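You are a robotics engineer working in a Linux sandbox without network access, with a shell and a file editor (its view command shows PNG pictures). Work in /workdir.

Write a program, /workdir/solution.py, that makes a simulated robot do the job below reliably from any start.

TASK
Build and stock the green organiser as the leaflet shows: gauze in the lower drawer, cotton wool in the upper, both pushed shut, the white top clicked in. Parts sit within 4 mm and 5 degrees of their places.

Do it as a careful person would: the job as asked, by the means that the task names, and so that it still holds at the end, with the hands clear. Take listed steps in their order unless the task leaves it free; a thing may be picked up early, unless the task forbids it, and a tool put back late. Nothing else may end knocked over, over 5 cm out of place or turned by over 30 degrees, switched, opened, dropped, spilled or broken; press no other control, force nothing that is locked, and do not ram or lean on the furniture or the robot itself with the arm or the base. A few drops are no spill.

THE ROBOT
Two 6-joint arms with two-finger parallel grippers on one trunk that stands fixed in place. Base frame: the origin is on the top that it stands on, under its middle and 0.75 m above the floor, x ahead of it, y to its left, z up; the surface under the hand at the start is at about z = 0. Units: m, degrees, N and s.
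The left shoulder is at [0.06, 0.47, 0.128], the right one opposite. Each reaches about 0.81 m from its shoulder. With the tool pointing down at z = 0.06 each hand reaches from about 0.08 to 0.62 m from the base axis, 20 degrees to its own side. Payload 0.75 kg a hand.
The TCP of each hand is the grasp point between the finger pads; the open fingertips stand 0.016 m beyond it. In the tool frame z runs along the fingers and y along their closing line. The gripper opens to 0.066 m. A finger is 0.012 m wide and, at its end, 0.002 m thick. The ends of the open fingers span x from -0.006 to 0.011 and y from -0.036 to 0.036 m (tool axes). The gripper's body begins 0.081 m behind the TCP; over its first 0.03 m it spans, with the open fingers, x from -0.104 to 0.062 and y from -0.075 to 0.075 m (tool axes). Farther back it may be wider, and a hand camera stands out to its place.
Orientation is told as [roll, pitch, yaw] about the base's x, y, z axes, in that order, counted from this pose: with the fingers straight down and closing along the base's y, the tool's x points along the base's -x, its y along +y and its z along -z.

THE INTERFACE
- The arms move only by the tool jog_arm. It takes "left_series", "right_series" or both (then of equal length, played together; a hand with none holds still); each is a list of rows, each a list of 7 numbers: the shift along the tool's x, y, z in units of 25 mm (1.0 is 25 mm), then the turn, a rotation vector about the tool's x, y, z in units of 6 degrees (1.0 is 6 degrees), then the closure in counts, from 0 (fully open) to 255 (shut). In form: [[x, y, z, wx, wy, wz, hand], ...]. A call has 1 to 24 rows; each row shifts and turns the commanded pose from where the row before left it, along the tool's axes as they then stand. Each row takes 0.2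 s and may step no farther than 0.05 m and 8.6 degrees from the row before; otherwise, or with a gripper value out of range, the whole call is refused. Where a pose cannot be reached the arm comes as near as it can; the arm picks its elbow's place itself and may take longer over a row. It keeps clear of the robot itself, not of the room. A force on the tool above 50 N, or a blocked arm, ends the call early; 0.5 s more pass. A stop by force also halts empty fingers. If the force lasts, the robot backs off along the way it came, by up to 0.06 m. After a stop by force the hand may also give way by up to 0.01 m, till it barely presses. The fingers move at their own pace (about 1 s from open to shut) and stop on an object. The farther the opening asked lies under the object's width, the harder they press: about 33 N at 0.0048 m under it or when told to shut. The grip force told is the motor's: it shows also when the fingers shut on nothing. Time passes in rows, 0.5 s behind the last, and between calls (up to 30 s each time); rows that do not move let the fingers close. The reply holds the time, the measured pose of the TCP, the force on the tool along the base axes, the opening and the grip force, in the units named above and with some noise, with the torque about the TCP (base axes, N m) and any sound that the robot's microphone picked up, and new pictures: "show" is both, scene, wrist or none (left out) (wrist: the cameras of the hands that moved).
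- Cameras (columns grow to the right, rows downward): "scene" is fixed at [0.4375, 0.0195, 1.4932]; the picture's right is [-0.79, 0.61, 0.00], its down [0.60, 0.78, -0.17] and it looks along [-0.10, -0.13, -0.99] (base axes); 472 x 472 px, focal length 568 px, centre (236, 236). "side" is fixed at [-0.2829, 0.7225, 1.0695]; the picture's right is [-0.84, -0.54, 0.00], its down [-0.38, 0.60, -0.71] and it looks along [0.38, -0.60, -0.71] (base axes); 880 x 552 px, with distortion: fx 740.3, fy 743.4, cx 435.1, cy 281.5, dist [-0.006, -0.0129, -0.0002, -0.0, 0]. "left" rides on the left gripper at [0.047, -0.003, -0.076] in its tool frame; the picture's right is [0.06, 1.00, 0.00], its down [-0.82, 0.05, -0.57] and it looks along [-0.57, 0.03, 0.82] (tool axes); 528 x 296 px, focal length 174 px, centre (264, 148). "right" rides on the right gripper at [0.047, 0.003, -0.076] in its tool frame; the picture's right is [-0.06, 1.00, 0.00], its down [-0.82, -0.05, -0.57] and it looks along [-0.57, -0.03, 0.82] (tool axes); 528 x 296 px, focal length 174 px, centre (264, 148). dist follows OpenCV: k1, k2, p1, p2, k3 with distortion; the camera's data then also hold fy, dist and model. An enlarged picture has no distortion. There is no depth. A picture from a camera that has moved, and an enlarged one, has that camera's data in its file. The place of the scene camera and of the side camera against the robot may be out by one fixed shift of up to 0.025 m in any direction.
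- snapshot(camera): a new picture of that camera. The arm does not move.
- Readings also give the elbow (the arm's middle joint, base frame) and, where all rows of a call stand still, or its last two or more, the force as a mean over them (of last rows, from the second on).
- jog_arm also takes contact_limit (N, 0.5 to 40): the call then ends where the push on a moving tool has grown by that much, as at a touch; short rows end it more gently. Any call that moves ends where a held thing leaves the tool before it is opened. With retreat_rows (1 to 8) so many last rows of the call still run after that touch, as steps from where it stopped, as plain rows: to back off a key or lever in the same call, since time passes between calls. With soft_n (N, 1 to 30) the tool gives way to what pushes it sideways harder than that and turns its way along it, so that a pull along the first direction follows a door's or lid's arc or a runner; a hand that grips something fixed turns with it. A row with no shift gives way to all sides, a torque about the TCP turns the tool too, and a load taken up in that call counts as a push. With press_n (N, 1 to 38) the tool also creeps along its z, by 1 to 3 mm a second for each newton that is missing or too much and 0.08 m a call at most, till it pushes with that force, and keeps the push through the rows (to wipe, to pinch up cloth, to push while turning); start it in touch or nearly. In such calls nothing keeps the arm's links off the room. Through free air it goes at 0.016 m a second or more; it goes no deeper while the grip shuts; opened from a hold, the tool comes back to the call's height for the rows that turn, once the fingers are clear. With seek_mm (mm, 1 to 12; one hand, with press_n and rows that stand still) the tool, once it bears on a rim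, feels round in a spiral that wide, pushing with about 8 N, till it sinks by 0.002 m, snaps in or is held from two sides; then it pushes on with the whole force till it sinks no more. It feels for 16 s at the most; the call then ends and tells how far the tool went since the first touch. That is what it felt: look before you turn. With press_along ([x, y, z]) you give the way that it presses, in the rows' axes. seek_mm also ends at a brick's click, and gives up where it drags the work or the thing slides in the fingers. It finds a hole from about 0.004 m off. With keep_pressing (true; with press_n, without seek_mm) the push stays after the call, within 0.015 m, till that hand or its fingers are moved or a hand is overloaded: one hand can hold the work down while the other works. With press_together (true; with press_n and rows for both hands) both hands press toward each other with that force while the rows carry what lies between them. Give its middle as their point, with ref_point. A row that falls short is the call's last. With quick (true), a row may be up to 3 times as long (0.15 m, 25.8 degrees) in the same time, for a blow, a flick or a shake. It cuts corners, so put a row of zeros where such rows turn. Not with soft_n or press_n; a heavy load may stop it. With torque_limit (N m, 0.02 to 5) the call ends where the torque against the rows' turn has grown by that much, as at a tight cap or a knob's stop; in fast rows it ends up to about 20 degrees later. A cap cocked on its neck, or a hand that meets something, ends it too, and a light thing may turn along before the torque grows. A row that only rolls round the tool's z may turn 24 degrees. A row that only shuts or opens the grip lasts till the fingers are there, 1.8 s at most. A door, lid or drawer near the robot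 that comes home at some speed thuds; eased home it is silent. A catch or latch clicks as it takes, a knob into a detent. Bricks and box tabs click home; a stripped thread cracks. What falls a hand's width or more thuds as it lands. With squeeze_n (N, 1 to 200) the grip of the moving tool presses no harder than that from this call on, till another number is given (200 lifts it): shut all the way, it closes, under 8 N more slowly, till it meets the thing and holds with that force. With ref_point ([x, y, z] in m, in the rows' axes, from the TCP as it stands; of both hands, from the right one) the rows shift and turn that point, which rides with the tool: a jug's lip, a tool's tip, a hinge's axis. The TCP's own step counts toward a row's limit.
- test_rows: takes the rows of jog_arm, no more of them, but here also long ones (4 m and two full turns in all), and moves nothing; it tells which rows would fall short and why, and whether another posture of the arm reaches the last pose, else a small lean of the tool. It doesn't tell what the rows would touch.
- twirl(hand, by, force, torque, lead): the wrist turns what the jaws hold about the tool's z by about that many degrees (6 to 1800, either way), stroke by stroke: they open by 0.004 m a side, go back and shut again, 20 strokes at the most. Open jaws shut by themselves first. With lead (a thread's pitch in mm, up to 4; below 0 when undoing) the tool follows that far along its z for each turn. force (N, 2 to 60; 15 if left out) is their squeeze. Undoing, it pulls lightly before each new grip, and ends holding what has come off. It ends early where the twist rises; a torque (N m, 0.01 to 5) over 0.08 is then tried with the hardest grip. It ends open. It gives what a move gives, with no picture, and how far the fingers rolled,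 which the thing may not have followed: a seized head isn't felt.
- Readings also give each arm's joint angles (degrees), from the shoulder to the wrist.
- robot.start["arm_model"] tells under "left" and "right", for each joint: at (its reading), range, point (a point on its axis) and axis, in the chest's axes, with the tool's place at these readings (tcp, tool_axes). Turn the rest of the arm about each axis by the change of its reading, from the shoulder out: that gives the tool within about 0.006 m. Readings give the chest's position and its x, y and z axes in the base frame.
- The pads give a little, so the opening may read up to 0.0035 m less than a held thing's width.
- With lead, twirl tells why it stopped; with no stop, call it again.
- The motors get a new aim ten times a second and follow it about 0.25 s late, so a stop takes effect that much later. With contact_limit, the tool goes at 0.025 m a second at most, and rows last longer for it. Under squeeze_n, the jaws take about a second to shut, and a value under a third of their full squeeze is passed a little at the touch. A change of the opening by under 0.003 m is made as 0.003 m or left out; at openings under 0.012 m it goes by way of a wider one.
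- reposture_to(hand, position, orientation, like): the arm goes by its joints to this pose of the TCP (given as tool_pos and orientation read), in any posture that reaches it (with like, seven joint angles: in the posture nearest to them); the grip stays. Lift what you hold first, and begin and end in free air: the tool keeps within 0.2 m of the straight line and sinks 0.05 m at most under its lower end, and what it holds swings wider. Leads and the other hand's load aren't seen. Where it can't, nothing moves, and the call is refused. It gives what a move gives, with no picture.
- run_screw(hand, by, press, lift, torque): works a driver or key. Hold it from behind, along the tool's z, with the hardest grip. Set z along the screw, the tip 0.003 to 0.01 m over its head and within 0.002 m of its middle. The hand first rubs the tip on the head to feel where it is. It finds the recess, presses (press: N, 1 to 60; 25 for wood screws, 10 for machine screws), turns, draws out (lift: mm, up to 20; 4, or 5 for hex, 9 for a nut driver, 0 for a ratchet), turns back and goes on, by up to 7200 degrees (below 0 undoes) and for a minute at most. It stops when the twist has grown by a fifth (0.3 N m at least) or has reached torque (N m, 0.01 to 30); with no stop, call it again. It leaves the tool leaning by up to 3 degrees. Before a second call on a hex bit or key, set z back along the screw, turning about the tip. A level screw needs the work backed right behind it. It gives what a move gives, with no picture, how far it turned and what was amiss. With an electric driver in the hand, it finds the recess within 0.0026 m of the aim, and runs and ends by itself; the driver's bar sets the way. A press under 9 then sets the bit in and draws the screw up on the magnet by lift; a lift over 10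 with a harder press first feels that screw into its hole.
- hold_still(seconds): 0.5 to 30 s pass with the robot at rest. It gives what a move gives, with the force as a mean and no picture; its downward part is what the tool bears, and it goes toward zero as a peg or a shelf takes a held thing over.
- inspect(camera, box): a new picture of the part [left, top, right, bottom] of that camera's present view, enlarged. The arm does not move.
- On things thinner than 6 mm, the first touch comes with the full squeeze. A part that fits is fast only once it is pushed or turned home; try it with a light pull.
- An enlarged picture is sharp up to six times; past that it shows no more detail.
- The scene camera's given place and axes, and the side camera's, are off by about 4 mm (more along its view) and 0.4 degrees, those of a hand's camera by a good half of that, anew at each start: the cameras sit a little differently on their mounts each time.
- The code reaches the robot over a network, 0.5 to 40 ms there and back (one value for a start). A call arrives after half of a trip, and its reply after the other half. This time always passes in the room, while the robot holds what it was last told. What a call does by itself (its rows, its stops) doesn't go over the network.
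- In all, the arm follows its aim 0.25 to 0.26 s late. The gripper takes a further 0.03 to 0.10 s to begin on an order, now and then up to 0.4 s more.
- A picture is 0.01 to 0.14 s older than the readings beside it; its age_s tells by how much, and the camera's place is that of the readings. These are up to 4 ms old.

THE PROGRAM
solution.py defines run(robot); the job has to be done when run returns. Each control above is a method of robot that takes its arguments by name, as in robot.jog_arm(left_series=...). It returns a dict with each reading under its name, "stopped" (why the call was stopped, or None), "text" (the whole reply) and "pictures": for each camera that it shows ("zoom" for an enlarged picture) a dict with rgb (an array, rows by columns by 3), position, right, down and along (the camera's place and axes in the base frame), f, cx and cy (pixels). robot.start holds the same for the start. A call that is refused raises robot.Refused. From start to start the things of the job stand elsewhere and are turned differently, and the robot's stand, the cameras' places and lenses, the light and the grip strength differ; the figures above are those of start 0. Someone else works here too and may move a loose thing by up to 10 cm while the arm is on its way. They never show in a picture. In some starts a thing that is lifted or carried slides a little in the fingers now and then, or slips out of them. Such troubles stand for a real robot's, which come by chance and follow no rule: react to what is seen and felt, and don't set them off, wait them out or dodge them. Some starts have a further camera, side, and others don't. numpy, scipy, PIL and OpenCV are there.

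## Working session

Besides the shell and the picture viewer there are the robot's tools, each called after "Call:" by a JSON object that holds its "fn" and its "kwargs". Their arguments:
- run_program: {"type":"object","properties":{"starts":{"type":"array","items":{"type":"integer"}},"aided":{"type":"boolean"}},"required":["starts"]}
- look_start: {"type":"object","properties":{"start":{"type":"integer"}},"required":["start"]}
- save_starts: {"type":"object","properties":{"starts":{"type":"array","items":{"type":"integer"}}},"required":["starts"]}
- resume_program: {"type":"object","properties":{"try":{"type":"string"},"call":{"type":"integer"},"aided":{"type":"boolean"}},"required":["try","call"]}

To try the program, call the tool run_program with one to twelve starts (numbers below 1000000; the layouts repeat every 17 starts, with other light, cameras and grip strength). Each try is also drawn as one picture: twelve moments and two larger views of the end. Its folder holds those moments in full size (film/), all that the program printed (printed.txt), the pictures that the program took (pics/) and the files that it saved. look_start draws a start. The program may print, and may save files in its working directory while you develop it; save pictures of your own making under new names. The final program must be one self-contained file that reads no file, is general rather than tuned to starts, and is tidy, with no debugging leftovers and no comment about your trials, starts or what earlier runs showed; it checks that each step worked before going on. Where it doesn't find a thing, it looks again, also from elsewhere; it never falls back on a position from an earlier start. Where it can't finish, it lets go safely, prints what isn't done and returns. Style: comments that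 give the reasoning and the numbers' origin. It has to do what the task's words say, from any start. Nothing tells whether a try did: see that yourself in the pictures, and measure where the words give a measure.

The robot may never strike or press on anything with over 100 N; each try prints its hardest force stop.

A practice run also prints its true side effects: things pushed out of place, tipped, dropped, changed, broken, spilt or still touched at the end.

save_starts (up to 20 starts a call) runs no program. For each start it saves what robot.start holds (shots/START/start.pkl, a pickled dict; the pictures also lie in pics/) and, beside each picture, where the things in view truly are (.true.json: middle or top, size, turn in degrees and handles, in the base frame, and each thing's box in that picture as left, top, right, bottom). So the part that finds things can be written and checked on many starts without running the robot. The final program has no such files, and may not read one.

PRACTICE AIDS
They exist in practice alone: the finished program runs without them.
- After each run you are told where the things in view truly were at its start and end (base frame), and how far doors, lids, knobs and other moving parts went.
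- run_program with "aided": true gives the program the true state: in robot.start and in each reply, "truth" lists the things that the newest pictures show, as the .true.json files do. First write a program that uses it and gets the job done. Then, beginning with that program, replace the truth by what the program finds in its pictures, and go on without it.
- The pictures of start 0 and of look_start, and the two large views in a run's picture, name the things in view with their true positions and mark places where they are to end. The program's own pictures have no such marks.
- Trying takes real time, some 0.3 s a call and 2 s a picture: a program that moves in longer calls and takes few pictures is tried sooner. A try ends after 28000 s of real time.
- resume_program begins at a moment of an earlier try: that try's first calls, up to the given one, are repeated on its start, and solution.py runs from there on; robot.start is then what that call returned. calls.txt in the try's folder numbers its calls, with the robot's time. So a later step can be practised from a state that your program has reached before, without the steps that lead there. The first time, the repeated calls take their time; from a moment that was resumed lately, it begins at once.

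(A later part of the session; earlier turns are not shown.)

```bash
cd /workdir && cat src/g_arm.py src/h_bench.py
```

```text
# --------------------------------------------------------------------------------------
# Moving an arm. Postures and poses are the true ones, that is, the readings plus the joints' offsets.
# --------------------------------------------------------------------------------------

ROW_TIME, MAX_ROWS = 0.2, 23   # a call's 24th row is kept for settling
ROW_UNITS = np.repeat([25 * MM, 6 * DEG], 3)
FULL_OPENING = 66 * MM
EMPTY = 0.7 * MM         # the thinnest wall reads more than twice this in the grip
FRICTION = np.array([0.12, 0.62, 0.45, 0.03, 0.2, 0.2]) * DEG   # how far each joint trails its aim
STIFFNESS = np.array([43, 265, 227, 78, 37, 10])                # N m per radian by which a joint is held off its aim
SCATTER = 0.12 * DEG     # a joint sticks and slips, so each of its moves ends about this far off
FREE = 14 * MM           # room kept on the way through open air


@dataclass
class Hand:
    opening: float = FULL_OPENING
    load: Thing = None
    grip: np.ndarray = None       # the load's pose in the tool frame
    source: list = None           # the tool's poses at which the load had been lifted and gripped


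class Arm:
    def __init__(self, bench, name):
        self.bench, self.name = bench, name
        start = bench.robot.start
        self.chain = Chain(start["arm_model"][name], np.array(start["chest position"]))
        self.hand, self.closure = Hand(), 0
        self.offsets = np.zeros(6)
        self.take_readings(start)
        self.given_mount = inverse(self.read_tool) @ given_camera(start["pictures"][name])
        self.mount = self.given_mount
        self.berth = 15 * MM      # till the offsets are known
        self.forget_command()

    def take_readings(self, reply):
        roll, pitch, yaw = np.radians(reply[self.name + "_orientation"])
        self.read_tool = pose(reply[self.name + "_tool_pos"], rot(EZ * yaw) @ rot(EY * pitch) @ rot(EX * roll)) @ DOWN
        self.hand.opening = max(reply[self.name + "_gripper_width"], 0.0)
        load = self.hand.load
        if load and self.hand.opening < EMPTY:
            self.hand.load = None
            self.bench.lose(load)
        elif load:
            load.pose = self.tool @ self.hand.grip

    def forget_command(self):
        """At the start and after a stop, the robot's aim is about where the tool is."""
        self.command, self.droop = self.read_tool, np.zeros(6)

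    @property
    def joints(self):
        return self.chain.joints(self.read_tool) + self.offsets

    @property
    def tool(self):
        return self.chain.tool(self.joints)

    @property
    def other(self):
        return next(arm for arm in self.bench.arms if arm is not self)

    def strain(self, q):
        return strain(q - self.offsets)

    # ---- room

    def parts(self, postures, hand):
        upper, fore, tool = self.chain.frames(np.atleast_2d(postures))
        parts = [(UPPER_ARM, upper), (FOREARM, fore), (OUTRIGGER, tool), (PALM, tool), (fingers(round(hand.opening / MM)), tool)]
        return parts + ([(hand.load.solids, tool @ hand.grip)] if hand.load else [])

    def bodies(self, postures=None, hand=None, berth=0.0):
        parts = self.parts(self.joints if postures is None else postures, hand or Hand(self.hand.opening))
        return [Body(solids, T, berth + self.berth) for solids, poses in parts for T in poses]

    def obstacles(self):
        return self.bench.bodies() + self.other.bodies(berth=6 * MM)

    def clearance(self, postures, hand, obstacles, enough=FREE):
        """For each posture, the least room around the arm and its load, up to `enough`."""
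        parts = self.parts(postures, hand)
        least = FOREARM.gaps(OUTRIGGER, inverse(parts[1][1]) @ parts[2][1], 1 * MM) + enough - 1 * MM
        for body in obstacles:
            if body is not hand.load:
                back, berth = inverse(body.pose), math.hypot(body.berth, self.berth)
                for solids, poses in parts[1:] if body.solids is PEDESTAL else parts:
                    least = np.minimum(least, body.solids.gaps(solids, back @ poses, enough + berth) - berth)
        return least

    def is_free(self, postures, obstacles, hand=None):
        return self.clearance(postures, hand or self.hand, obstacles) > FREE - 0.1 * MM

    # ---- rows

    def jog(self, rows, **options):
        reply = self.bench.call("jog_arm", **{self.name + "_series": rows}, **options)
        if reply["stopped"]:
            self.forget_command()
        return reply

    def follow(self, postures, in_air=True, may_stop=True):
        """One row for each posture and one to settle. Each joint's aim leads it by its friction and droop."""
        start, here, side, rows = self.joints, self.joints, np.zeros(6), []
        trust = np.where(np.abs(postures[-1] - here) > 4 * DEG, 0.7, 0.3)
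        for q in (*postures, postures[-1]):
            moves = np.abs(q - here) > 0.04 * DEG
            here, side = np.where(moves, q, here), np.where(moves, np.sign(q - here), side)
            aim = self.chain.tool(here - self.offsets + self.droop + side * FRICTION)
            step = numbers(inverse(self.command) @ aim)
            step /= max(1, norm(step[:3]) / (49 * MM), norm(step[3:]) / (8.4 * DEG))   # the longest row allowed
            rows.append([*map(float, step / ROW_UNITS), self.closure])
            self.command = self.command @ small(step)
        reply = self.jog(rows)
        if reply["stopped"] and may_stop:
            self.back_off([start, *postures])
            raise Setback(f"the {self.name} arm was {reply['stopped']}")
        if in_air:
            self.droop += trust * np.abs(side) * np.clip(here - self.joints, -1.5 * DEG, 1.5 * DEG)
        return reply

    def back_off(self, postures):
        """Goes back the way it came, and from now on keeps farther from the furniture that was near."""
        here = self.joints
        for body in self.bench.fixtures[1:]:
            body.berth += 5 * MM * (not self.is_free(here, [body])[0])
        self.follow(postures[max(sweep(postures, here).argmin() - 1, 0)::-1], in_air=False, may_stop=False)

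    def swing(self, goal):
        """Straight through joint space, easing in and out."""
        start = self.joints
        tools = self.chain.tool(np.linspace(start, goal, 11))
        pace = np.max([np.divide(gap(a, b), (34 * MM, 6 * DEG)) for a, b in zip(tools, tools[1:])]) * 10
        calls = math.ceil(pace / (MAX_ROWS - 3) + 1e-9)
        for end in np.linspace(start, goal, calls + 1)[1:]:
            rows = np.arange(math.ceil(pace / calls) + 2)
            speed = np.minimum(np.minimum(rows + 1, rows[::-1] + 1), 3)
            self.follow(self.joints + np.outer(np.cumsum(speed) / speed.sum(), end - self.joints))

    def line(self, start, goal, step, turn_step=4 * DEG):
        distance, angle = gap(start, goal)
        count = max(1, math.ceil(max(distance / step, angle / turn_step)))
        return self.chain.joints(np.array([between(start, goal, (k + 1) / count) for k in range(count)]))

    def glide(self, *goals, speed=0.06, in_air=True):
        """The tool goes along straight lines."""
        postures = np.vstack([self.line(a, b, speed * ROW_TIME) for a, b in zip((self.tool, *goals), goals)])
        for part in np.array_split(postures, math.ceil(len(postures) / MAX_ROWS)):
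            self.follow(part, in_air)

    def steer(self, goal, points, gauge):
        """Corrects till the points (tool frame) are where the goal has them, by as few joints as will do.
        The gauge is a matrix that turns a miss into parts of what is allowed."""
        def misses(q):
            return ((apply(goal, points) - apply(self.chain.tool(q), points)) @ gauge).ravel()

        for _ in range(5):
            here, miss = self.joints, misses(self.joints)
            if np.abs(miss).max() < 1:
                return
            if sweep(here, self.chain.joints(goal)) > 12 * MM:
                self.glide(goal)
                continue
            rates = np.transpose([(miss - misses(here + 1e-4 * axis)) / 1e-4 for axis in np.eye(6)])
            choices = []
            for used in itertools.product((1, 0), repeat=6):
                change = np.linalg.lstsq(rates * used, miss, rcond=1e-3)[0]
                choices.append((norm(miss - rates @ change) ** 2 + norm(rates * used * SCATTER) ** 2, change))
            change = min(choices, key=lambda choice: choice[0])[1]
            if not change.any():
                return
            self.follow([here + change])

    def press(self, force):
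        """Leans the fingertips on what they touch and eases off again. Each joint's aim is moved by just
        what gives its share of the force, so that nothing is pushed sideways."""
        here = self.joints
        tips = apply_each(self.chain.tool(here + 1e-4 * np.eye(6)), TIP * EZ[None])[:, 0]
        torques = (tips - apply(self.tool, TIP * EZ)) @ force / 1e-4
        return self.follow(here + np.outer(np.r_[0.1:1:8j, 1, 1, 1:0:5j], torques / STIFFNESS), in_air=False)

    @contextmanager
    def venture(self):
        """Whatever is done within, a setback brings the tool straight back to where it is now."""
        start = self.tool
        try:
            yield
        except Setback:
            self.glide(start, speed=0.03, in_air=False)
            raise

    def set_opening(self, opening, **options):
        closure = round(255 * (1 - min(opening / FULL_OPENING, 1)))
        if closure != self.closure:
            self.closure = closure
            self.jog([[0.0] * 6 + [closure]], **options)

    # ---- routes

    def stations(self, count):
        """Random easy postures with the hand above the clutter."""
        random = self.bench.random
        places = self.chain.shoulder * (1, 1, 0) + random.uniform((-0.16, -0.5, CLUTTER + 0.04), (0.44, 0.5, 0.38), (count, 3))
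        q = self.chain.joints(np.array([pose(p, rot(np.r_[random.normal(0, 0.35, 2), 0]) @ rot(EZ * random.uniform(-4, 4))) @ DOWN
                                        for p in places]))
        return q[self.strain(q) < 1]

    def travel(self, goal):
        if sweep(goal, self.joints) > 2 * MM:
            for q in Router(self, goal).route():
                self.swing(q)

    def travel_to_any(self, postures, reserved=()):
        """Goes to the first of the postures that is free, also of the reserved bodies, and within reach."""
        obstacles = self.obstacles() + list(reserved)
        free = (q for q in postures if self.strain(q) < np.inf and self.is_free(q, obstacles)[0])
        for q in itertools.islice(free, 3):
            try:
                return self.travel(q)
            except Setback:
                continue
        raise Setback(f"no free place for the {self.name} arm")

    def give_way(self, reserved):
        """Leaves the reserved bodies' space, if it can with 50 mm to spare."""
        if not self.is_free(self.joints, reserved)[0]:
            stations = self.stations(800)
            room = self.clearance(stations, self.hand, reserved, 50 * MM)
            self.travel_to_any(stations[np.argsort(sweep(stations, self.joints) - 10 * room)], reserved)

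    def viewpoints(self, target, distances, slants, count=800):
        """Postures that put the target into the upper half of the picture, which the fingers leave clear."""
        random = self.bench.random
        tools = [pose(target) @ turn(EZ, random.uniform(-math.pi, math.pi)) @ turn(EY, random.uniform(*slants) * DEG)
                 @ shift(z=random.uniform(*distances)) @ DOWN @ turn(EZ, random.uniform(-math.pi, math.pi))
                 @ turn(EX, -18 * DEG) @ inverse(self.mount) for _ in range(count)]
        q = self.chain.joints(np.array(tools))
        return q[self.strain(q) < 1]


class Router:
    """Finds postures for an arm to swing through; if it can, over the clutter, which may have been moved."""

    STEP = 12 * MM

    def __init__(self, arm, goal):
        self.arm, self.obstacles, self.ends = arm, arm.obstacles(), np.array([arm.joints, goal])
        self.rooms = arm.clearance(self.ends, arm.hand, self.obstacles).clip((-np.inf, 0)) - 1.5 * MM
        self.growth, self.plenty = 0.06, FREE - 0.1 * MM

    def roomy(self, q):
        """Near a tight end, less room will do."""
        need = (self.rooms + self.growth * sweep(q[:, None], self.ends)).min(1).clip(max=self.plenty)
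        return self.arm.clearance(q, self.arm.hand, self.obstacles) >= need

    def passes(self, a, b):
        q = np.linspace(a, b, 3 + int(sweep(a, b) / self.STEP))
        return all(self.roomy(q[k::3]).all() for k in range(3))

    def raised(self, q):
        arm = self.arm
        lowest = min(apply(poses[0], solids.corners)[:, 2].min() for solids, poses in arm.parts(q, arm.hand)[2:])
        for rise in np.arange(arm.bench.table + CLUTTER + FREE - lowest, 10 * MM, -30 * MM):
            higher = arm.chain.joints(shift(z=rise) @ arm.chain.tool(q))
            if arm.strain(higher) < np.inf and self.passes(q, higher):
                return [q, higher]
        return [q]

    def targets(self, routes):
        """Postures anywhere, and around the ends of the routes."""
        arm, random = self.arm, self.arm.bench.random
        tips = np.array([routes[k][-1] for k in random.integers(len(routes), size=30)])
        nudges = np.array([pose(step) for step in random.normal(0, 0.07, (len(tips), 3))])
        q = np.vstack([arm.stations(30), arm.chain.joints(nudges @ arm.chain.tool(tips)),
                       tips + random.normal(0, 20 * DEG, tips.shape) * random.integers(2, size=tips.shape)])
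        return q[arm.strain(q) < np.inf]

    def grow(self, routes, targets):
        """Adds to the routes the nearest one's extension toward each target, as far as there is room. Returns these."""
        tips = np.array([route[-1] for route in routes])
        nearest = sweep(targets[:, None], tips).argmin(1)
        ends, going = tips[nearest], np.arange(len(targets))
        while len(going):
            parts = (np.arange(4) * self.STEP / (sweep(targets[going], ends[going])[:, None] + 1e-9)).clip(max=1)
            q = ends[going, None] + parts[..., None] * (targets - ends)[going, None]
            steps = self.roomy(q[:, 1:].reshape(-1, 6)).reshape(-1, 3).cumprod(1).sum(1)
            ends[going] = q[np.arange(len(q)), steps]
            going = going[(steps == 3) & (parts[:, 3] < 1)]
        longer = [routes[k] + [end] for k, end in zip(nearest, ends)]
        routes += [route for route in longer if sweep(*route[-2:]) > MM]
        return longer

    def shortened(self, route):
        short, rest = route[:1], route[1:]
        while rest:
            k = next((k for k in range(len(rest) - 1, 0, -1) if self.passes(short[-1], rest[k])), 0)
            short, rest = short + [rest[k]], rest[k + 1:]
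        return short

    def route(self):
        if sweep(*self.ends) < 0.1 and self.passes(*self.ends):
            return self.ends[1:]
        out, home = map(self.raised, self.ends)
        if self.passes(out[-1], home[-1]):
            return out[1:] + home[::-1]
        # Two trees of routes grow from the ends by turns, till they meet. Each round settles for less room.
        trees = [out, out[:1]], [home, home[:1]]
        for k, (self.growth, self.plenty) in enumerate(np.linspace((self.growth, self.plenty), (0, -0.7 * self.arm.berth), 40)):
            grown = self.grow(trees[k % 2], self.targets(trees[k % 2]))
            answers = self.grow(trees[1 - k % 2], np.array([route[-1] for route in grown]))
            whole = [(a + b[-2::-1])[::(-1) ** k] for a, b in zip(grown, answers) if sweep(a[-1], b[-1]) < MM]
            if whole:
                return self.shortened(min(whole, key=lambda route: sweep(route[1:], route[:-1]).sum()))[1:]
        raise Setback(f"no free way for the {self.arm.name} arm")


# --------------------------------------------------------------------------------------
# The robot, its cameras and what it knows of the bench
# --------------------------------------------------------------------------------------

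class Bench:
    def __init__(self, robot):
        self.robot = robot
        self.random = np.random.default_rng(0)
        self.arms = [Arm(self, "left"), Arm(self, "right")]
        self.lenses = {name: View(robot.start["pictures"][name]) for name in ("scene", "left", "right")}
        self.things, self.fixtures, self.boards = [], [], []
        self.unseen = [Body(ANYWHERE, pose())]   # space in which things may stand that are not yet found
        self.lost = []            # the things whose place is not known
        self.sounds = ""          # what the microphone has picked up
        self.shell, self.table, self.workplace = Thing("shell", SHELL, pose(), 1.08), 0.0, pose()
        self.shell_origin = None  # its pose when it was first found

    @property
    def loose(self):
        return [thing for thing in self.things if not self.in_shell(thing)]

    @property
    def around_shell(self):
        return self.fixtures[1:] + self.boards + self.loose

    def in_shell(self, thing):
        """Is it the shell, or does it sit in the shell and go wherever that goes?"""
        points = apply(inverse(self.shell.pose) @ thing.pose, thing.solids.wire)
        return not self.holds(thing) and (np.abs(points[:, :2]) < self.shell.solids.high[:2] - 10 * MM).all(1).any()

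    def holds(self, thing):
        return any(arm.hand.load is thing for arm in self.arms)

    def free_arm(self, point):
        return min(self.arms, key=lambda arm: (bool(arm.hand.load), norm(arm.chain.shoulder - point)))

    def lose(self, thing):
        if thing in self.things and not self.holds(thing):
            self.things.remove(thing)
            self.lost.append(thing)

    def move_shell(self, T):
        motion = T @ inverse(self.shell.pose)
        for thing in list(filter(self.in_shell, self.things + self.lost)):
            thing.pose = motion @ thing.pose

    def call(self, control, **arguments):
        reply = getattr(self.robot, control)(**arguments)
        self.sounds += str(reply.get("heard", ""))
        for arm in self.arms:
            arm.take_readings(reply)
        return reply

    def furnish(self, workplace, leaflet):
        self.workplace = workplace
        self.fixtures = [Body(TABLE, shift(z=self.table)), Body(MAST, pose(), 5 * MM), leaflet]
        self.fixtures += [Body(PEDESTAL, pose(arm.chain.shoulder)) for arm in self.arms]
        self.fixtures += [Body(solids, workplace, leaflet.berth) for solids in FURNITURE]

    def bodies(self, but=None):
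        return [body for body in self.fixtures + self.boards + self.unseen + self.things if body is not but]

    def screens(self, eye=None):
        """What may hide things from an arm's camera, or else from the scene camera."""
        arms = [arm.bodies(berth=3 * MM) for arm in self.arms if arm is not eye]
        own = [Body(fingers(round(eye.hand.opening / MM)), eye.tool, 1 * MM + eye.berth / 5)] if eye else []
        return self.things + [Body(body.solids, body.pose) for body in self.fixtures[1:]] + sum(arms, own)

    def look(self, eye, points=None, margin=0.0):
        """A view from an arm's camera or the scene camera, enlarged to show the points with a margin."""
        name = eye.name if eye else "scene"
        lens = self.lenses[name].but(camera=eye.tool @ eye.mount) if eye else self.lenses[name]
        low, high = np.zeros(2), lens.size
        if points is not None:
            spread = np.concatenate([points + margin * way for way in np.vstack([np.eye(3), -np.eye(3)])])
            pixels = lens.pixels(spread).clip(0, lens.size)
            span = lens.size * max(1 / 6, *(np.ptp(pixels, axis=0) / lens.size))   # sharp up to six times
            low = ((pixels.min(0) + pixels.max(0) - span) / 2).clip(0, lens.size - span)
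            high = low + span
        picture = self.robot.inspect(camera=name, box=[round(float(v)) for v in (*low, *high)])["pictures"]["zoom"]
        if eye:
            eye.read_tool = given_camera(picture) @ inverse(eye.given_mount)   # finer than the readings
        return View(picture, eye.tool @ eye.mount if eye else lens.camera, self.screens(eye))


def adjust(bench, sightings):
    """Finds the joints' offsets, the cameras' mounts and the shell's pose and size that explain all
    sightings of the shell, each given as (arm, joint readings, camera, fit). Returns their misfits."""
    shell = bench.shell

    def unpack(x):
        return (shell.pose @ level(*x[:4]), shell.scale * (1 + x[4]),
                {arm: (v[:6], arm.given_mount @ small(v[6:])) for arm, v in zip(bench.arms, x[5:].reshape(2, 12))})

    # Beyond the fit's own doubt, the arms' bending is left unexplained, most of it up and down.
    weights = [inverse(np.linalg.cholesky((fit.covariance + doubt((0.5, 0.5, 1.2), 0.12))[:6, :6])) for *_, fit in sightings]
    spread = np.r_[0.05, 0.05, 0.05, 0.2, 0.03, np.tile(np.repeat([2 * DEG, 2 * DEG, 3 * MM, 0.4 * DEG], 3), 2)]

    def residuals(x):
        T, scale, arms = unpack(x)
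        rows = []
        for (arm, readings, camera, fit), weight in zip(sightings, weights):
            offsets, mount = arms[arm]
            seen = scaled(inverse(camera) @ fit.pose, scale / fit.scale)   # one picture cannot tell size from distance
            rows.append(weight @ numbers(inverse(arm.chain.tool(readings + offsets) @ mount @ seen) @ T))
        return np.concatenate(rows + [x / spread])

    result = least_squares(residuals, np.zeros(len(spread)), x_scale=spread, loss="soft_l1", f_scale=3.0)
    T, scale, arms = unpack(result.x)
    shell.resize(T, scale)
    bench.table = T[2, 3]
    for arm, (offsets, mount) in arms.items():
        arm.offsets, arm.mount = offsets, mount
    return np.abs(result.fun[:6 * len(sightings)]).reshape(-1, 6).max(1)


def calibrate(bench):
    """Each arm looks at the shell from postures that differ as much as they can."""
    shell, sightings = bench.shell, []
    for arm in bench.arms:
        postures = arm.viewpoints(shell.centre, (0.2, 0.32), (0, 42), 1500)
        postures = postures[arm.is_free(postures, bench.bodies())]
        chosen = sorted(postures, key=lambda q: sweep(q, arm.joints))[:1]
        while len(chosen) < min(7, len(postures)):
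            chosen.append(max(postures, key=lambda q: min(norm((q - c) / postures.std(0)) for c in chosen)))
        arm.other.give_way(arm.bodies([arm.joints, *chosen], berth=6 * MM))
        while chosen:
            chosen.sort(key=lambda q: -sweep(q, arm.joints))
            with suppress(Setback):
                arm.travel(chosen.pop())
                known = sum(sighting[0] is arm for sighting in sightings)
                view = bench.look(arm, shell.corners, 10 * MM if known > 1 else 40 * MM)
                fit = locate(view, shell, doubt(20, 5), 60, shell.yawed(5, 5), (0.92, 0.96, 1, 1.04, 1.08))
                if fit.match > 0.45:
                    sightings.append((arm, arm.joints - arm.offsets, view.camera, fit))
                    adjust(bench, sightings)
    if sightings:
        sightings = list(itertools.compress(sightings, adjust(bench, sightings) < 8))
    if any(sum(sighting[0] is arm for sighting in sightings) < 5 for arm in bench.arms):
        raise Setback("too few views of the shell agree")
    adjust(bench, sightings)
    for arm in bench.arms:
        arm.berth = 0.0
```

```bash
cd /workdir && cat src/c_models.py; cat an48.py; cat dev_tail.py
```

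```text
# --------------------------------------------------------------------------------------
# The kit. Lengths are mm, measured from enlarged pictures and given for a shell 240 mm wide;
# the whole kit comes in one common scale, which is found from the shell.
# Shell frame: x to the right as seen from the drawers' side, y to the back, z up from its foot.
# --------------------------------------------------------------------------------------

FLOOR, FRONT, RIM = 2.2, 42.5, 99.6      # heights of the floor, the front wall and the tall walls
INSIDE_Y = 73.4                          # inner faces of the front and back walls
BAY_LEFT, BAY_RIGHT = -117.4, -31.3      # inner faces of the drawers' bay
BAY_X = (BAY_LEFT + BAY_RIGHT) / 2
RAIL, LEDGE = 46.0, 92.0                 # what the upper drawer and the top rest on
TRAY_LEFT, TRAY_RIGHT = -28.8, 117.4     # inner faces of the part that takes the dividers
TRAY_X = (TRAY_LEFT + TRAY_RIGHT) / 2
LOW_Y, TALL_Y = -23.0, 18.9              # grooves of the long dividers
THIRD = 24.35                            # grooves of the low short dividers, from the tray's middle
PLATE = 1.42                             # half a divider's thickness
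DRAWER_X, DRAWER_Y, DRAWER_Z = 41.9, 74.7, 39.0
TOP_X, TOP_Y, TOP_Z = 42.3, 72.55, 16.4


def groove(x, y, facing, foot, height):
    """Two ribs with flared tops, standing out from a wall; facing 0 is toward +y."""
    section = ((1.7, foot), (4.15, foot), (4.15, height), (1.7, height - 4))
    return [apply(level(x, y, 0, facing * DEG), [(side * u, v, z) for u, z in section for v in (0, 3.6)])
            for side in (-1, 1)]


def floor_holes():
    """The tray's floor has patches of oval holes, lying and standing by turns."""
    patches = [(k * 48.45, -48.75, 2, 2) for k in (-1, 0, 1)] + [(0, -2.05, 9, 1)] + [(k * 37.3, 47.45, 4, 1) for k in (-1, 1)]
    marks = []
    for x, y, columns, rows in patches:
        for i, j in itertools.product(range(2 * columns + 1), range(2 * rows + 1)):
            if (i + j) % 2 == 0:
                a, b, phase = (2.0, 3.15, 0) if j % 2 else (3.15, 2.0, math.pi / 2)
                for angle in phase + np.arange(6) * math.pi / 3:
                    c, s = math.cos(angle), math.sin(angle)
                    point = (TRAY_X + x + (i - columns) * 6.01 + a * c, y + (j - rows) * 6.71 + b * s, FLOOR)
                    marks.append([point, (-a * s, b * c, 0), (b * c, a * s, 0), EZ])
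    return marks


def make_shell():
    def corner(radius, k):   # the rounded front right corner
        return 108.5 + radius * math.sin(k * math.pi / 8), -64.5 - radius * math.cos(k * math.pi / 8)

    bay = BAY_LEFT, BAY_RIGHT
    solids = [prism([(-120, -76), (-120, 76), (120, 76)] + [corner(11.5, k) for k in range(5)], (0, FLOOR)),
              box((-120, BAY_LEFT), (-76, INSIDE_Y), (FLOOR, RIM)),
              box((BAY_RIGHT, TRAY_LEFT), (-76, INSIDE_Y), (FLOOR, RIM)),
              box((-120, 120), (INSIDE_Y, 76), (FLOOR, RIM)),
              box(bay, (-76, -INSIDE_Y), (90.4, RIM)),
              box(bay, (-76, -68.6), (RAIL - 2, RAIL)),
              box((TRAY_LEFT, 108.5), (-76, -INSIDE_Y), (FLOOR, FRONT))]
    solids += [prism([corner(r, j) for r in (8.9, 11.5) for j in (k, k + 1)], (FLOOR, FRONT)) for k in range(4)]
    for xs in ((BAY_LEFT, BAY_LEFT + 6.5), (BAY_RIGHT - 6.5, BAY_RIGHT)):
        solids += [box(xs, (-INSIDE_Y, INSIDE_Y), (LEDGE - 2, LEDGE)), box(xs, (-68.6, INSIDE_Y), (RAIL - 2, RAIL))]
    ys = np.linspace(-64.5, INSIDE_Y, 7)   # the right wall sweeps up toward the back
    zs = np.polyval(np.polyfit([-64.5, -40, 0, 40, INSIDE_Y], [FRONT, 49.9, 61.6, 79.3, RIM], 4), ys)
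    solids += [[(x, ys[j], z) for x in (TRAY_RIGHT, 120) for j in (k, k + 1) for z in (FLOOR, zs[j])] for k in range(6)]
    for y, height in ((LOW_Y, 40), (TALL_Y, 60)):
        solids += groove(TRAY_LEFT, y, -90, FLOOR, height) + groove(TRAY_RIGHT, y, 90, FLOOR, height)
    solids += groove(TRAY_X, INSIDE_Y, 180, FLOOR, 56.7)
    solids += groove(TRAY_X - THIRD, -INSIDE_Y, 0, FLOOR, 37.3) + groove(TRAY_X + THIRD, -INSIDE_Y, 0, FLOOR, 37.3)
    return Shape(solids, "green", floor_holes())


def divider_solids(length, height, grooves=()):
    """A plate along x on its tapered foot, with grooves on both faces."""
    half = length / 2
    solids = [np.vstack([box((-half, half), (-PLATE, PLATE), (6, height)), box((1 - half, half - 1), (-0.7, 0.7), (0,))])]
    for x in grooves:
        solids += groove(x, PLATE, 0, 6, height - 4) + groove(x, -PLATE, 180, 6, height - 4)
    return solids


def make_drawer():
    x, y, heights = DRAWER_X, DRAWER_Y, (1.8, DRAWER_Z)
    solids = [prism([(-x, -y), (x, -y), (x, y - 3.8), (x - 3.3, y), (3.3 - x, y), (-x, y - 3.8)], (0, 1.8)),
              box((-x, x), (-y, 1.9 - y), heights), box((3.3 - x, x - 3.3), (y - 1.9, y), heights),
              box((-9.5, 9.5), (-y - 12, -y), (14.7, 26.5))]
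    for side in (-1, 1):
        solids += [box((side * x, side * (x - 1.9)), (1.9 - y, y - 3.8), heights),
                   prism([(side * (x - u), y - v) for u, v in ((0, 3.8), (1.9, 3.8), (3.3, 1.9), (3.3, 0))], heights)]
    return Shape(solids, lambda u, v, w: "knob" if v < -y - 4 else "green")


def make_top():
    x, y, wall, heights = TOP_X, TOP_Y, 2.5, (3, TOP_Z)
    solids = [np.vstack([box((-x, x), (-y, y), (3,)), box((1 - x, x - 1), (1 - y, y - 1), (0,))]),
              box((wall - x, x - wall), (-1.7, 1.7), heights)]
    for side in (-1, 1):
        solids += [box((-x, x), (side * y, side * (y - wall)), heights),
                   box((side * x, side * (x - wall)), (wall - y, y - wall), heights)]
    return Shape(solids, "white")


def make_bottle():
    def paint(x, y, z):
        return "pale" if z > 96 or 26 < z < 52 else "brown" if 64 < z < 84 or z < 13 else "any"

    bands = [[point, np.cross(EZ, point), EZ * lighter, unit(point * (1, 1, 0))]
             for z, lighter in ((20.5, 1), (56.5, -1), (62.5, 0)) for point in ring(17.1, z, 36)]
    return Shape([np.vstack([ring(15.7, 0), ring(17.1, 4), ring(17.1, 73.5), ring(8, 94)]),
                  np.vstack([ring(10.8, 94), ring(10.8, 110.2)])], paint, bands, spacing=2.5)


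def make_cotton():
    outline = [(sx * x, sy * y) for sx in (-1, 1) for sy in (-1, 1) for x, y in ((23, 42), (20.5, 49), (13, 52))]
    return Shape([prism(outline, (0, 23))], "bright", rounded=True, roughness=1.2)


SHELL, DRAWER, TOP, BOTTLE, COTTON = make_shell(), make_drawer(), make_top(), make_bottle(), make_cotton()
GAUZE = Shape([box((-24.2, 24.2), (-52.4, 52.4), (0, 19.6))], "label", rounded=True)


@dataclass
class Divider:
    name: str
    length: float
    height: float
    grooves: tuple
    racked: tuple        # its place on the board on which the dividers come
    seat: tuple          # x, y and turn (degrees) in the shell
    mouth: float         # height of the lower of the two grooves that take it
    edge: float          # height of the highest edge on which its foot could land
    wall: tuple          # direction of a wall that is higher still and can guide it

    def __post_init__(self):
        self.solids = divider_solids(self.length, self.height, self.grooves)
        self.shape = Shape(self.solids, "white", spacing=2)


FRONT_ROW, BACK_ROW = (LOW_Y - PLATE - INSIDE_Y) / 2, (TALL_Y + PLATE + INSIDE_Y) / 2
DIVIDERS = [Divider("tall long divider", 144.9, 65.6, (0,), (0, -4.8), (TRAY_X, TALL_Y, 0), 60, 70, (-1, 0)),
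            Divider("low long divider", 144.9, 43.6, (-THIRD, THIRD), (0, -59), (TRAY_X, LOW_Y, 0), 40, 55, (-1, 0)),
            Divider("left short divider", 47.9, 40.1, (), (-68.7, -113.7), (TRAY_X - THIRD, FRONT_ROW, 90), 40, 46, (0, 0)),
            Divider("right short divider", 47.9, 40.1, (), (-1.5, -113.7), (TRAY_X + THIRD, FRONT_ROW, 90), 40, 46, (0, 0)),
            Divider("tall short divider", 52.2, 59.9, (), (66.5, -113.7), (TRAY_X, BACK_ROW, 90), 60, 68, (0, 1))]
BOARD = 8.3              # thickness of the boards on which the parts are laid out
RACK = Shape([box((-106.9, 106.9), (-141, 141), (0, BOARD))]
             + [solid + (*d.racked, BOARD) for d in DIVIDERS for solid in d.solids],
             lambda x, y, z: "white" if z > BOARD + 0.1 else "wood" if y < 20 else "any")

# How each thing may rest on the table, the right way up first.
RESTS = {shape: [np.eye(4)] for shape in (SHELL, RACK, DRAWER, GAUZE, COTTON, TOP, BOTTLE)}
RESTS[BOTTLE].append(shift(-50 * MM, 0, 17.1 * MM) @ turn(EY, math.pi / 2))
RESTS.update({d.shape: [np.eye(4), shift(z=(PLATE + 3.6 * bool(d.grooves)) * MM) @ turn(EX, math.pi / 2) @ pose(-d.shape.middle)] for d in DIVIDERS})

# From afar, the things themselves score more than this, and whatever else looks like them scores less.
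LIKENESS = {SHELL: 0.25, RACK: 0.25, BOTTLE: 0.25, DRAWER: 0.5, GAUZE: 0.5, COTTON: 0.55, TOP: 0.6}
"""workplace benchmark"""
from an45 import *
from solution import box,Shape
cams=pickle.load(open('cams.pkl','rb'))
def make(w):
    s=Shape([S.SHELF,S.MAT,*S.SAMPLE,box((17-w,17),(204,1027),(-2,-1))],lambda x,y,z:'any' if z>1 else 'black' if x>17 else 'white',spacing=8);s.weight[s.points[:,2]<-1e-4]=0;return s
W=[S.WORKPLACE]+([make(40),make(25)] if not os.environ.get('ONE') else [])
class B:
    def furnish(s,T,l): s.T,s.l=T,l
for a in sys.argv[1:]:
    out=[]
    for S.WORKPLACE in W:
        b=B()
        if '_' in a:
            n=int(a.split('start')[1]);k=int(re.findall(r'fit (\d+) leaflet',open(f'runs/{a}/printed.txt').read())[-1]);V,_,T,_=load(a,k);v=V[0];b.table=T[2,3]
        else:
            n=int(a);P,sc=S.true_shell(n);st=pickle.load(open(f'shots/{n}/start.pkl','rb'));v=S.View(st['pictures']['scene'],cams[n],[S.Thing('s',S.SHELL,P,sc)]);b.table=P[2,3]
        S.find_workplace(b,v,.005);R=np.array(S.TRUTH[n%17]['room']);P=np.array([[0,0,0],[.41,.55,0]])
        out.append(((S.apply(b.T,P)-S.apply(R,P))[:,:2].ravel()*1e3).round().astype(int))
    if np.abs(out).max()>8: print(a[-3:],n%17,*out,flush=True)


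# ======================= development only =======================
import os, pickle, time, traceback
np.set_printoptions(precision=2, suppress=True, linewidth=200)
U6 = np.array([1e3, 1e3, 1e3, 1 / DEG, 1 / DEG, 1 / DEG])
START = int(os.getcwd().split('start')[-1]) if 'start' in os.getcwd() else 0
T0 = time.time(); COUNT = [0, 0]; BENCH = []
def say(*a):
    print(f'[{time.time()-T0:4.0f}s c{COUNT[0]}]', *a, flush=True)
def true_things(word, s=None):
    return [t for t in TRUTH[(START if s is None else s) % 17]['things'] if word in t['name']]
def true_shell(s=None):
    t = true_things('shell', s)[0]
    return level(*t['centre'][:2], t['foot_top_z'][0], t['yaw'] * DEG), t['size'][0] / .24
def overlay(name, view, items, S=1.5):
    im = (255 * (np.clip(view.rgb[:, :, ::-1], 0, 255) / 255) ** .7).astype('u1'); im = cv2.resize(im, None, fx=S, fy=S, interpolation=cv2.INTER_CUBIC)
    for k, (thing, T) in enumerate(items):
        for p in view.without(thing).edges(thing.shape, T, thing.scale)[1]:
            cv2.circle(im, tuple(np.round(((p + .5) * S - .5) * 8).astype(int)), 5, [(0, 0, 255), (255, 0, 255), (0, 200, 255)][k % 3], -1, cv2.LINE_AA, 3)
    cv2.imwrite(name + '.jpg', im, [1, 85])
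def packed(view):
    return view.but(rgb=cv2.imencode('.png', view.rgb.astype('u1'))[1], smooth=None,
                    screens=[(getattr(b, 'name', ''), b.solids.corner_sets, b.pose, b.berth) for b in view.screens]).__dict__
_locate = locate
def locate(view, thing, covariance, *a, **k):
    t = time.time(); fit = _locate(view, thing, covariance, *a, **k); COUNT[1] += 1
    say(f'fit {COUNT[1]:03d} {thing.name}{"*" if a and a[0] else ""}: match {fit.match:.2f} sup {fit.support:.0f} ev {fit.evidence:.0f} d', numbers(inverse(thing.pose) @ fit.pose) * U6, 'sd', np.sqrt(np.diag(fit.covariance))[:6] * U6, f'{time.time()-t:.1f}s')
    pickle.dump(([packed(view.without(thing))], thing.name, thing.pose, thing.scale, covariance, a, k, fit.pose), open(f'f{COUNT[1]:03d}.pkl', 'wb'))
    return fit
_triangulate = triangulate
def triangulate(views, thing, covariance, *a):
    global locate
    t = time.time(); l, locate = locate, _locate
    try: fit, part = _triangulate(views, thing, covariance, *a)
    finally: locate = l
    COUNT[1] += 1
    say(f'fit {COUNT[1]:03d} {thing.name}{"*" if a else ""}: {part.start or 0}-{part.stop} match {fit.match:.2f} sup {fit.support:.0f} ev {fit.evidence:.0f} d', fit.drift[:6] * U6, 'sd', np.sqrt(np.diag(fit.covariance))[:6] * U6, f'{time.time()-t:.1f}s')
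    pickle.dump(([packed(v.without(thing)) for v in views], thing.name, thing.pose, thing.scale, covariance, a, {}, fit.pose), open(f'f{COUNT[1]:03d}.pkl', 'wb'))
    return fit, part
LATEST = {}
class Counting:
    def __init__(s, robot): s.robot = robot; s.start = robot.start; s.Refused = robot.Refused; s.log = open('replies.txt', 'w')
    def __getattr__(s, n):
        def f(**k):
            r = getattr(s.robot, n)(**k); COUNT[0] += 1
            if n != 'inspect':
                s.last = r; s.log.write(f'--- {COUNT[0]} {n} {[(a, b if "series" not in a else len(b)) for a, b in k.items()]}\n{r["text"]}\n'); s.log.flush()
            if r.get('stopped'): say('STOPPED', r['stopped'])
            for name in {t['name'] for t in r.get('truth') or []}: LATEST[name] = [dict(t, call=COUNT[0]) for t in r['truth'] if t['name'] == name]
            for line in r['text'].split('\n'):
                if any(w in line.lower() for w in ('sound', 'hear', 'click', 'thud')): say('SOUND', line, [(a, b) for a, b in r.items() if 'hear' in a or 'sound' in a])
            return r
        return f
WORDS = {SHELL: 'shell', DRAWER: 'green drawer', GAUZE: 'gauze', COTTON: 'folded', BOTTLE: 'spirit', TOP: 'organiser top', **{d.shape: d.name.replace('left', 'low').replace('right', 'low') for d in DIVIDERS}}
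def true_in_shell(bench, thing):
    """centre and yaw in the shell: believed minus true"""
    c = [t for n, ts in LATEST.items() if WORDS[thing.shape] in n for t in ts if t['call'] > COUNT[0] - 2]; s = LATEST.get('green organiser shell')
    if not c or not s: return ''
    t = min(c, key=lambda t: norm(t['centre'] - thing.centre)); s = s[0]; W = level(*s['centre'][:2], s['foot_top_z'][0], s['yaw'] * DEG)
    rel = inverse(bench.shell.pose) @ thing.pose
    return f"ERR {(apply(rel, thing.solids.middle) - apply(inverse(W), t['centre'])) * 1e3} yaw {wrap(yaw_of(rel) / DEG - t['yaw'] + s['yaw'], 90):.1f} tilt {t['tilt']} z {t['foot_top_z']} shell {s['centre']} {s['yaw']}"
MOVES = []
_follow = Arm.follow
def follow(self, postures, *a, **k):
    q0, d0 = self.joints, self.droop.copy()
    try: return _follow(self, postures, *a, **k)
    finally: MOVES.append(dict(call=COUNT[0], arm=self.name, q0=q0, path=np.array(postures), q1=self.joints, aim=self.chain.joints(self.command) + self.offsets, droop=d0, offsets=self.offsets.copy(), force=self.bench.robot.last[self.name + '_ft_force']))
Arm.follow = follow
def truth_room(bench, berth):
    R, L = map(np.array, (TRUTH[START % 17]['room'], TRUTH[START % 17]['leaflet'])); bench.furnish(R, Thing('leaflet', LEAFLET, L, 1., berth))
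def true_pose(t, shape, sc):
    T = level(*t['centre'], t['yaw'] * DEG)
    if t['tilt'] > 60: T = level(*t['centre'], -80 * DEG) @ turn(EY, math.pi / 2)
    return T @ pose(-shape.middle * sc)
def truth_things(bench):
    W, sc = true_shell(); bench.shell.resize(W, sc); bench.table = W[2, 3]; bench.things = [bench.shell]; bench.shell_origin = W; truth_room(bench, .005)
    for a in bench.arms: a.berth = 0.
    out = {}
    for name, word, k, shape in (('drawer', 'green drawer', 0, DRAWER), ('drawer2', 'green drawer', 1, DRAWER), ('gauze', 'gauze', 0, GAUZE), ('cotton', 'folded', 0, COTTON), ('bottle', 'spirit', 0, BOTTLE), ('top', 'organiser top', 0, TOP)):
        out[name] = Thing(name, shape, true_pose(true_things(word)[k], shape, sc), sc)
    t = true_things('low long')[0]
    rack = Thing('rack', RACK, level(*t['centre'][:2], W[2, 3], t['yaw'] * DEG) @ shift(y=59 * MM * sc), sc)
    bench.things += [rack, *out.values()]; bench.unseen = []
    bench.lenses['scene'].camera = pickle.load(open('/workdir/cams.pkl', 'rb'))[START]
    out.update({t.name: t for t in unpack(bench, rack)})
    return out
def truth_jobs(bench):
    T = truth_things(bench); D = sorted([T['drawer'], T['drawer2']], key=lambda t: norm(t.centre - apply(bench.shell.pose, (-.07, -.16, 0))))
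    return [DividerJob(bench, T[d.name], d) for d in DIVIDERS] + [DrawerJob(bench, D[0]), StockJob(bench, T['gauze']), DrawerJob(bench, D[1], RAIL), StockJob(bench, T['cotton'], RAIL), BottleJob(bench, T['bottle']), TopJob(bench, T['top'])]
def _after(name, show):
    f = globals()[name]
    def g(*a, **k):
        t = time.time(); r = f(*a, **k); say(name, show(r, *a), f'{time.time()-t:.1f}s'); return r
    globals()[name] = g
def start_error(thing):
    c = true_things(WORDS.get(thing.shape, '?'))
    return (min((thing.centre - t['centre'] for t in c), key=norm) * 1e3).round() if c else ''
_after('adjust', lambda r, b, S: r.round(1).tolist())
_after('clear_view', lambda r, b: [a.tool[:3, 3] for a in b.arms])
_after('get_bearings', lambda r, b: f"shell err {numbers(inverse(true_shell()[0]) @ b.shell.pose) * U6} {b.shell.scale:.3f}/{true_shell()[1]:.3f} room {(numbers(inverse(np.array(TRUTH[START % 17]['room'])) @ b.fixtures[-1].pose) * U6)[[0, 1, 5]]} {[(a.offsets / DEG).round(1) for a in b.arms]}")
_after('examine', lambda r, b, thing, T: f'{thing.name} {r} at {thing.placed(T).centre * 100} err {start_error(thing) if r else ""}')
_after('roll_call', lambda r, b, *a: [t.name for t in b.lost])
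_after('unpack', lambda r, b, rack: [np.ptp(x.solids.corners, axis=0) for x in b.boards])
def _wrap(cls, name, show):
    f = getattr(cls, name)
    def g(self, *a, **k):
        t = time.time(); r = f(self, *a, **k); say(name, show(self, r), f'{time.time()-t:.1f}s'); return r
    setattr(cls, name, g)
_wrap(Job, 'plan', lambda s, r: f'{type(s).__name__} {s.thing.name} {s.arm.name} cost {COST} at {s.grasp[:3, 3] * 1e3} z {s.grasp[:3, 2]} x {s.grasp[:3, 0]} end {s.way[-1][:3, 3] * 1e3 / s.thing.scale}')
_wrap(Job, 'take', lambda s, r: ('width', s.bench.robot.last[s.arm.name + '_gripper_width'], s.bench.robot.last[s.arm.name + '_grip_force']))
_wrap(Watch, 'measure', lambda s, r: f"{numbers(inverse(s.bench.shell.pose) @ s.thing.pose) * U6 / np.repeat([s.thing.scale, 1], 3)} cam {numbers(inverse(s.site) @ s.error @ s.site) * U6} {true_in_shell(s.bench, s.thing)}")
_wrap(Job, 'do', lambda s, r: f'DONE {type(s).__name__} {s.thing.name} {s.offset() if hasattr(s, "home") else ""}')
_wrap(Job, 'reach_for', lambda s, r: f'{s.arm.name} cost {COST} z {r[:3, 2]} width {s.bench.robot.last[s.arm.name + "_gripper_width"]}')
_wrap(Watch, '__init__', lambda s, r: apply(inverse(s.bench.shell.pose), (s.arm.other.tool @ s.arm.other.mount)[:3, 3]) * 1e3)
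_run = run
def main(robot): _run(robot)
def run(robot):
    try: main(Counting(robot))
    except Exception as e: say('CRASH', repr(e)[:300], [(x.name, x.lineno) for x in traceback.extract_tb(e.__traceback__)[-12:]])
    pickle.dump(MOVES, open('moves.pkl', 'wb')); say('end'); print('\n' * 3000)
_rate = rate
def rate(arm, costs, tools, stages, *a):
    r = _rate(arm, costs, tools, stages, *a)
    if len(r) and os.environ.get('WHY'):
        q = arm.chain.joints(np.array(tools)); st = arm.strain(q); total = costs + st.max(1)
        say('rate:', arm.name, 'reach per pose', np.isfinite(st).sum(0), 'all', np.isfinite(total).sum(), 'of', len(total), 'good', np.isfinite(r).sum(), 'best', r.min())
        for i in np.argsort(total)[:np.isfinite(total).sum()][::max(1, np.isfinite(total).sum() // 4)] if r.min() == np.inf else [r.argmin()]:
            out = []
            for part, hand, obstacles in stages:
                c = [arm.clearance(q[i, part], hand, [b]) for b in obstacles]; k = int(np.argmin([x.min() for x in c])); b = obstacles[k]
                out.append((getattr(b, 'name', 'fix%d' % (arm.bench.fixtures.index(b) if b in arm.bench.fixtures else -1)), (c[k] * 1e3).round().tolist()))
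            say('   z', tools[i][1][:3, 2], out)
    return r
_cheapest = cheapest
def cheapest(options, *a):
    options = list(options); COST[:] = [round(float(min([o[0] for o in options], default=np.inf)), 2)]; return _cheapest(options, *a)
COST = []

SHAPES = dict(shell=SHELL, rack=RACK, drawer=DRAWER, gauze=GAUZE, cotton=COTTON, bottle=BOTTLE, top=TOP, **{d.name: d.shape for d in DIVIDERS})
def save_state(bench):
    key = {v: k for k, v in SHAPES.items()}
    pickle.dump(dict(start=START, table=bench.table, room=bench.fixtures[-1].pose, leaflet=bench.fixtures[2].pose, berth=bench.fixtures[-1].berth, boards=[(b.solids.corner_sets, b.pose, b.berth) for b in bench.boards],
        things=[(t.name, key[t.shape], t.pose, t.scale, t.berth, 0) for t in bench.things], scene=bench.lenses['scene'].camera,
        arms=[dict(offsets=a.offsets, mount=a.mount, read_tool=a.read_tool, command=a.command, droop=a.droop, closure=a.closure, berth=a.berth,
                   hand=(a.hand.opening, a.hand.load and bench.things.index(a.hand.load), a.hand.grip)) for a in bench.arms]), open(f's{COUNT[0]:03d}.pkl', 'wb'))
def load_state(bench, f):
    s = pickle.load(open(f, 'rb')); bench.table = s['table']; bench.furnish(s['room'], Thing('leaflet', LEAFLET, s['leaflet'], 1., s['berth'])); bench.unseen = []; bench.lenses['scene'].camera = s['scene']
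    bench.boards = [Body(Solids(c), T, b) for c, T, b in s['boards']]
    bench.things = [Thing(n, SHAPES[k], T, sc, b) for n, k, T, sc, b, _ in s['things']]; bench.shell = next(t for t in bench.things if t.shape is SHELL); bench.shell_origin = bench.shell.pose
    for a, d in zip(bench.arms, s['arms']):
        a.__dict__.update(d); o, l, g = d['hand']; a.hand = Hand(o, l and bench.things[l], g)
def _saving(cls, name):
    f = getattr(cls, name)
    def g(self, *a, **k): save_state(self.bench); return f(self, *a, **k)
    setattr(cls, name, g)
for _n in ('plan', 'bring_over', 'reach_for'): _saving(Job, _n)
```

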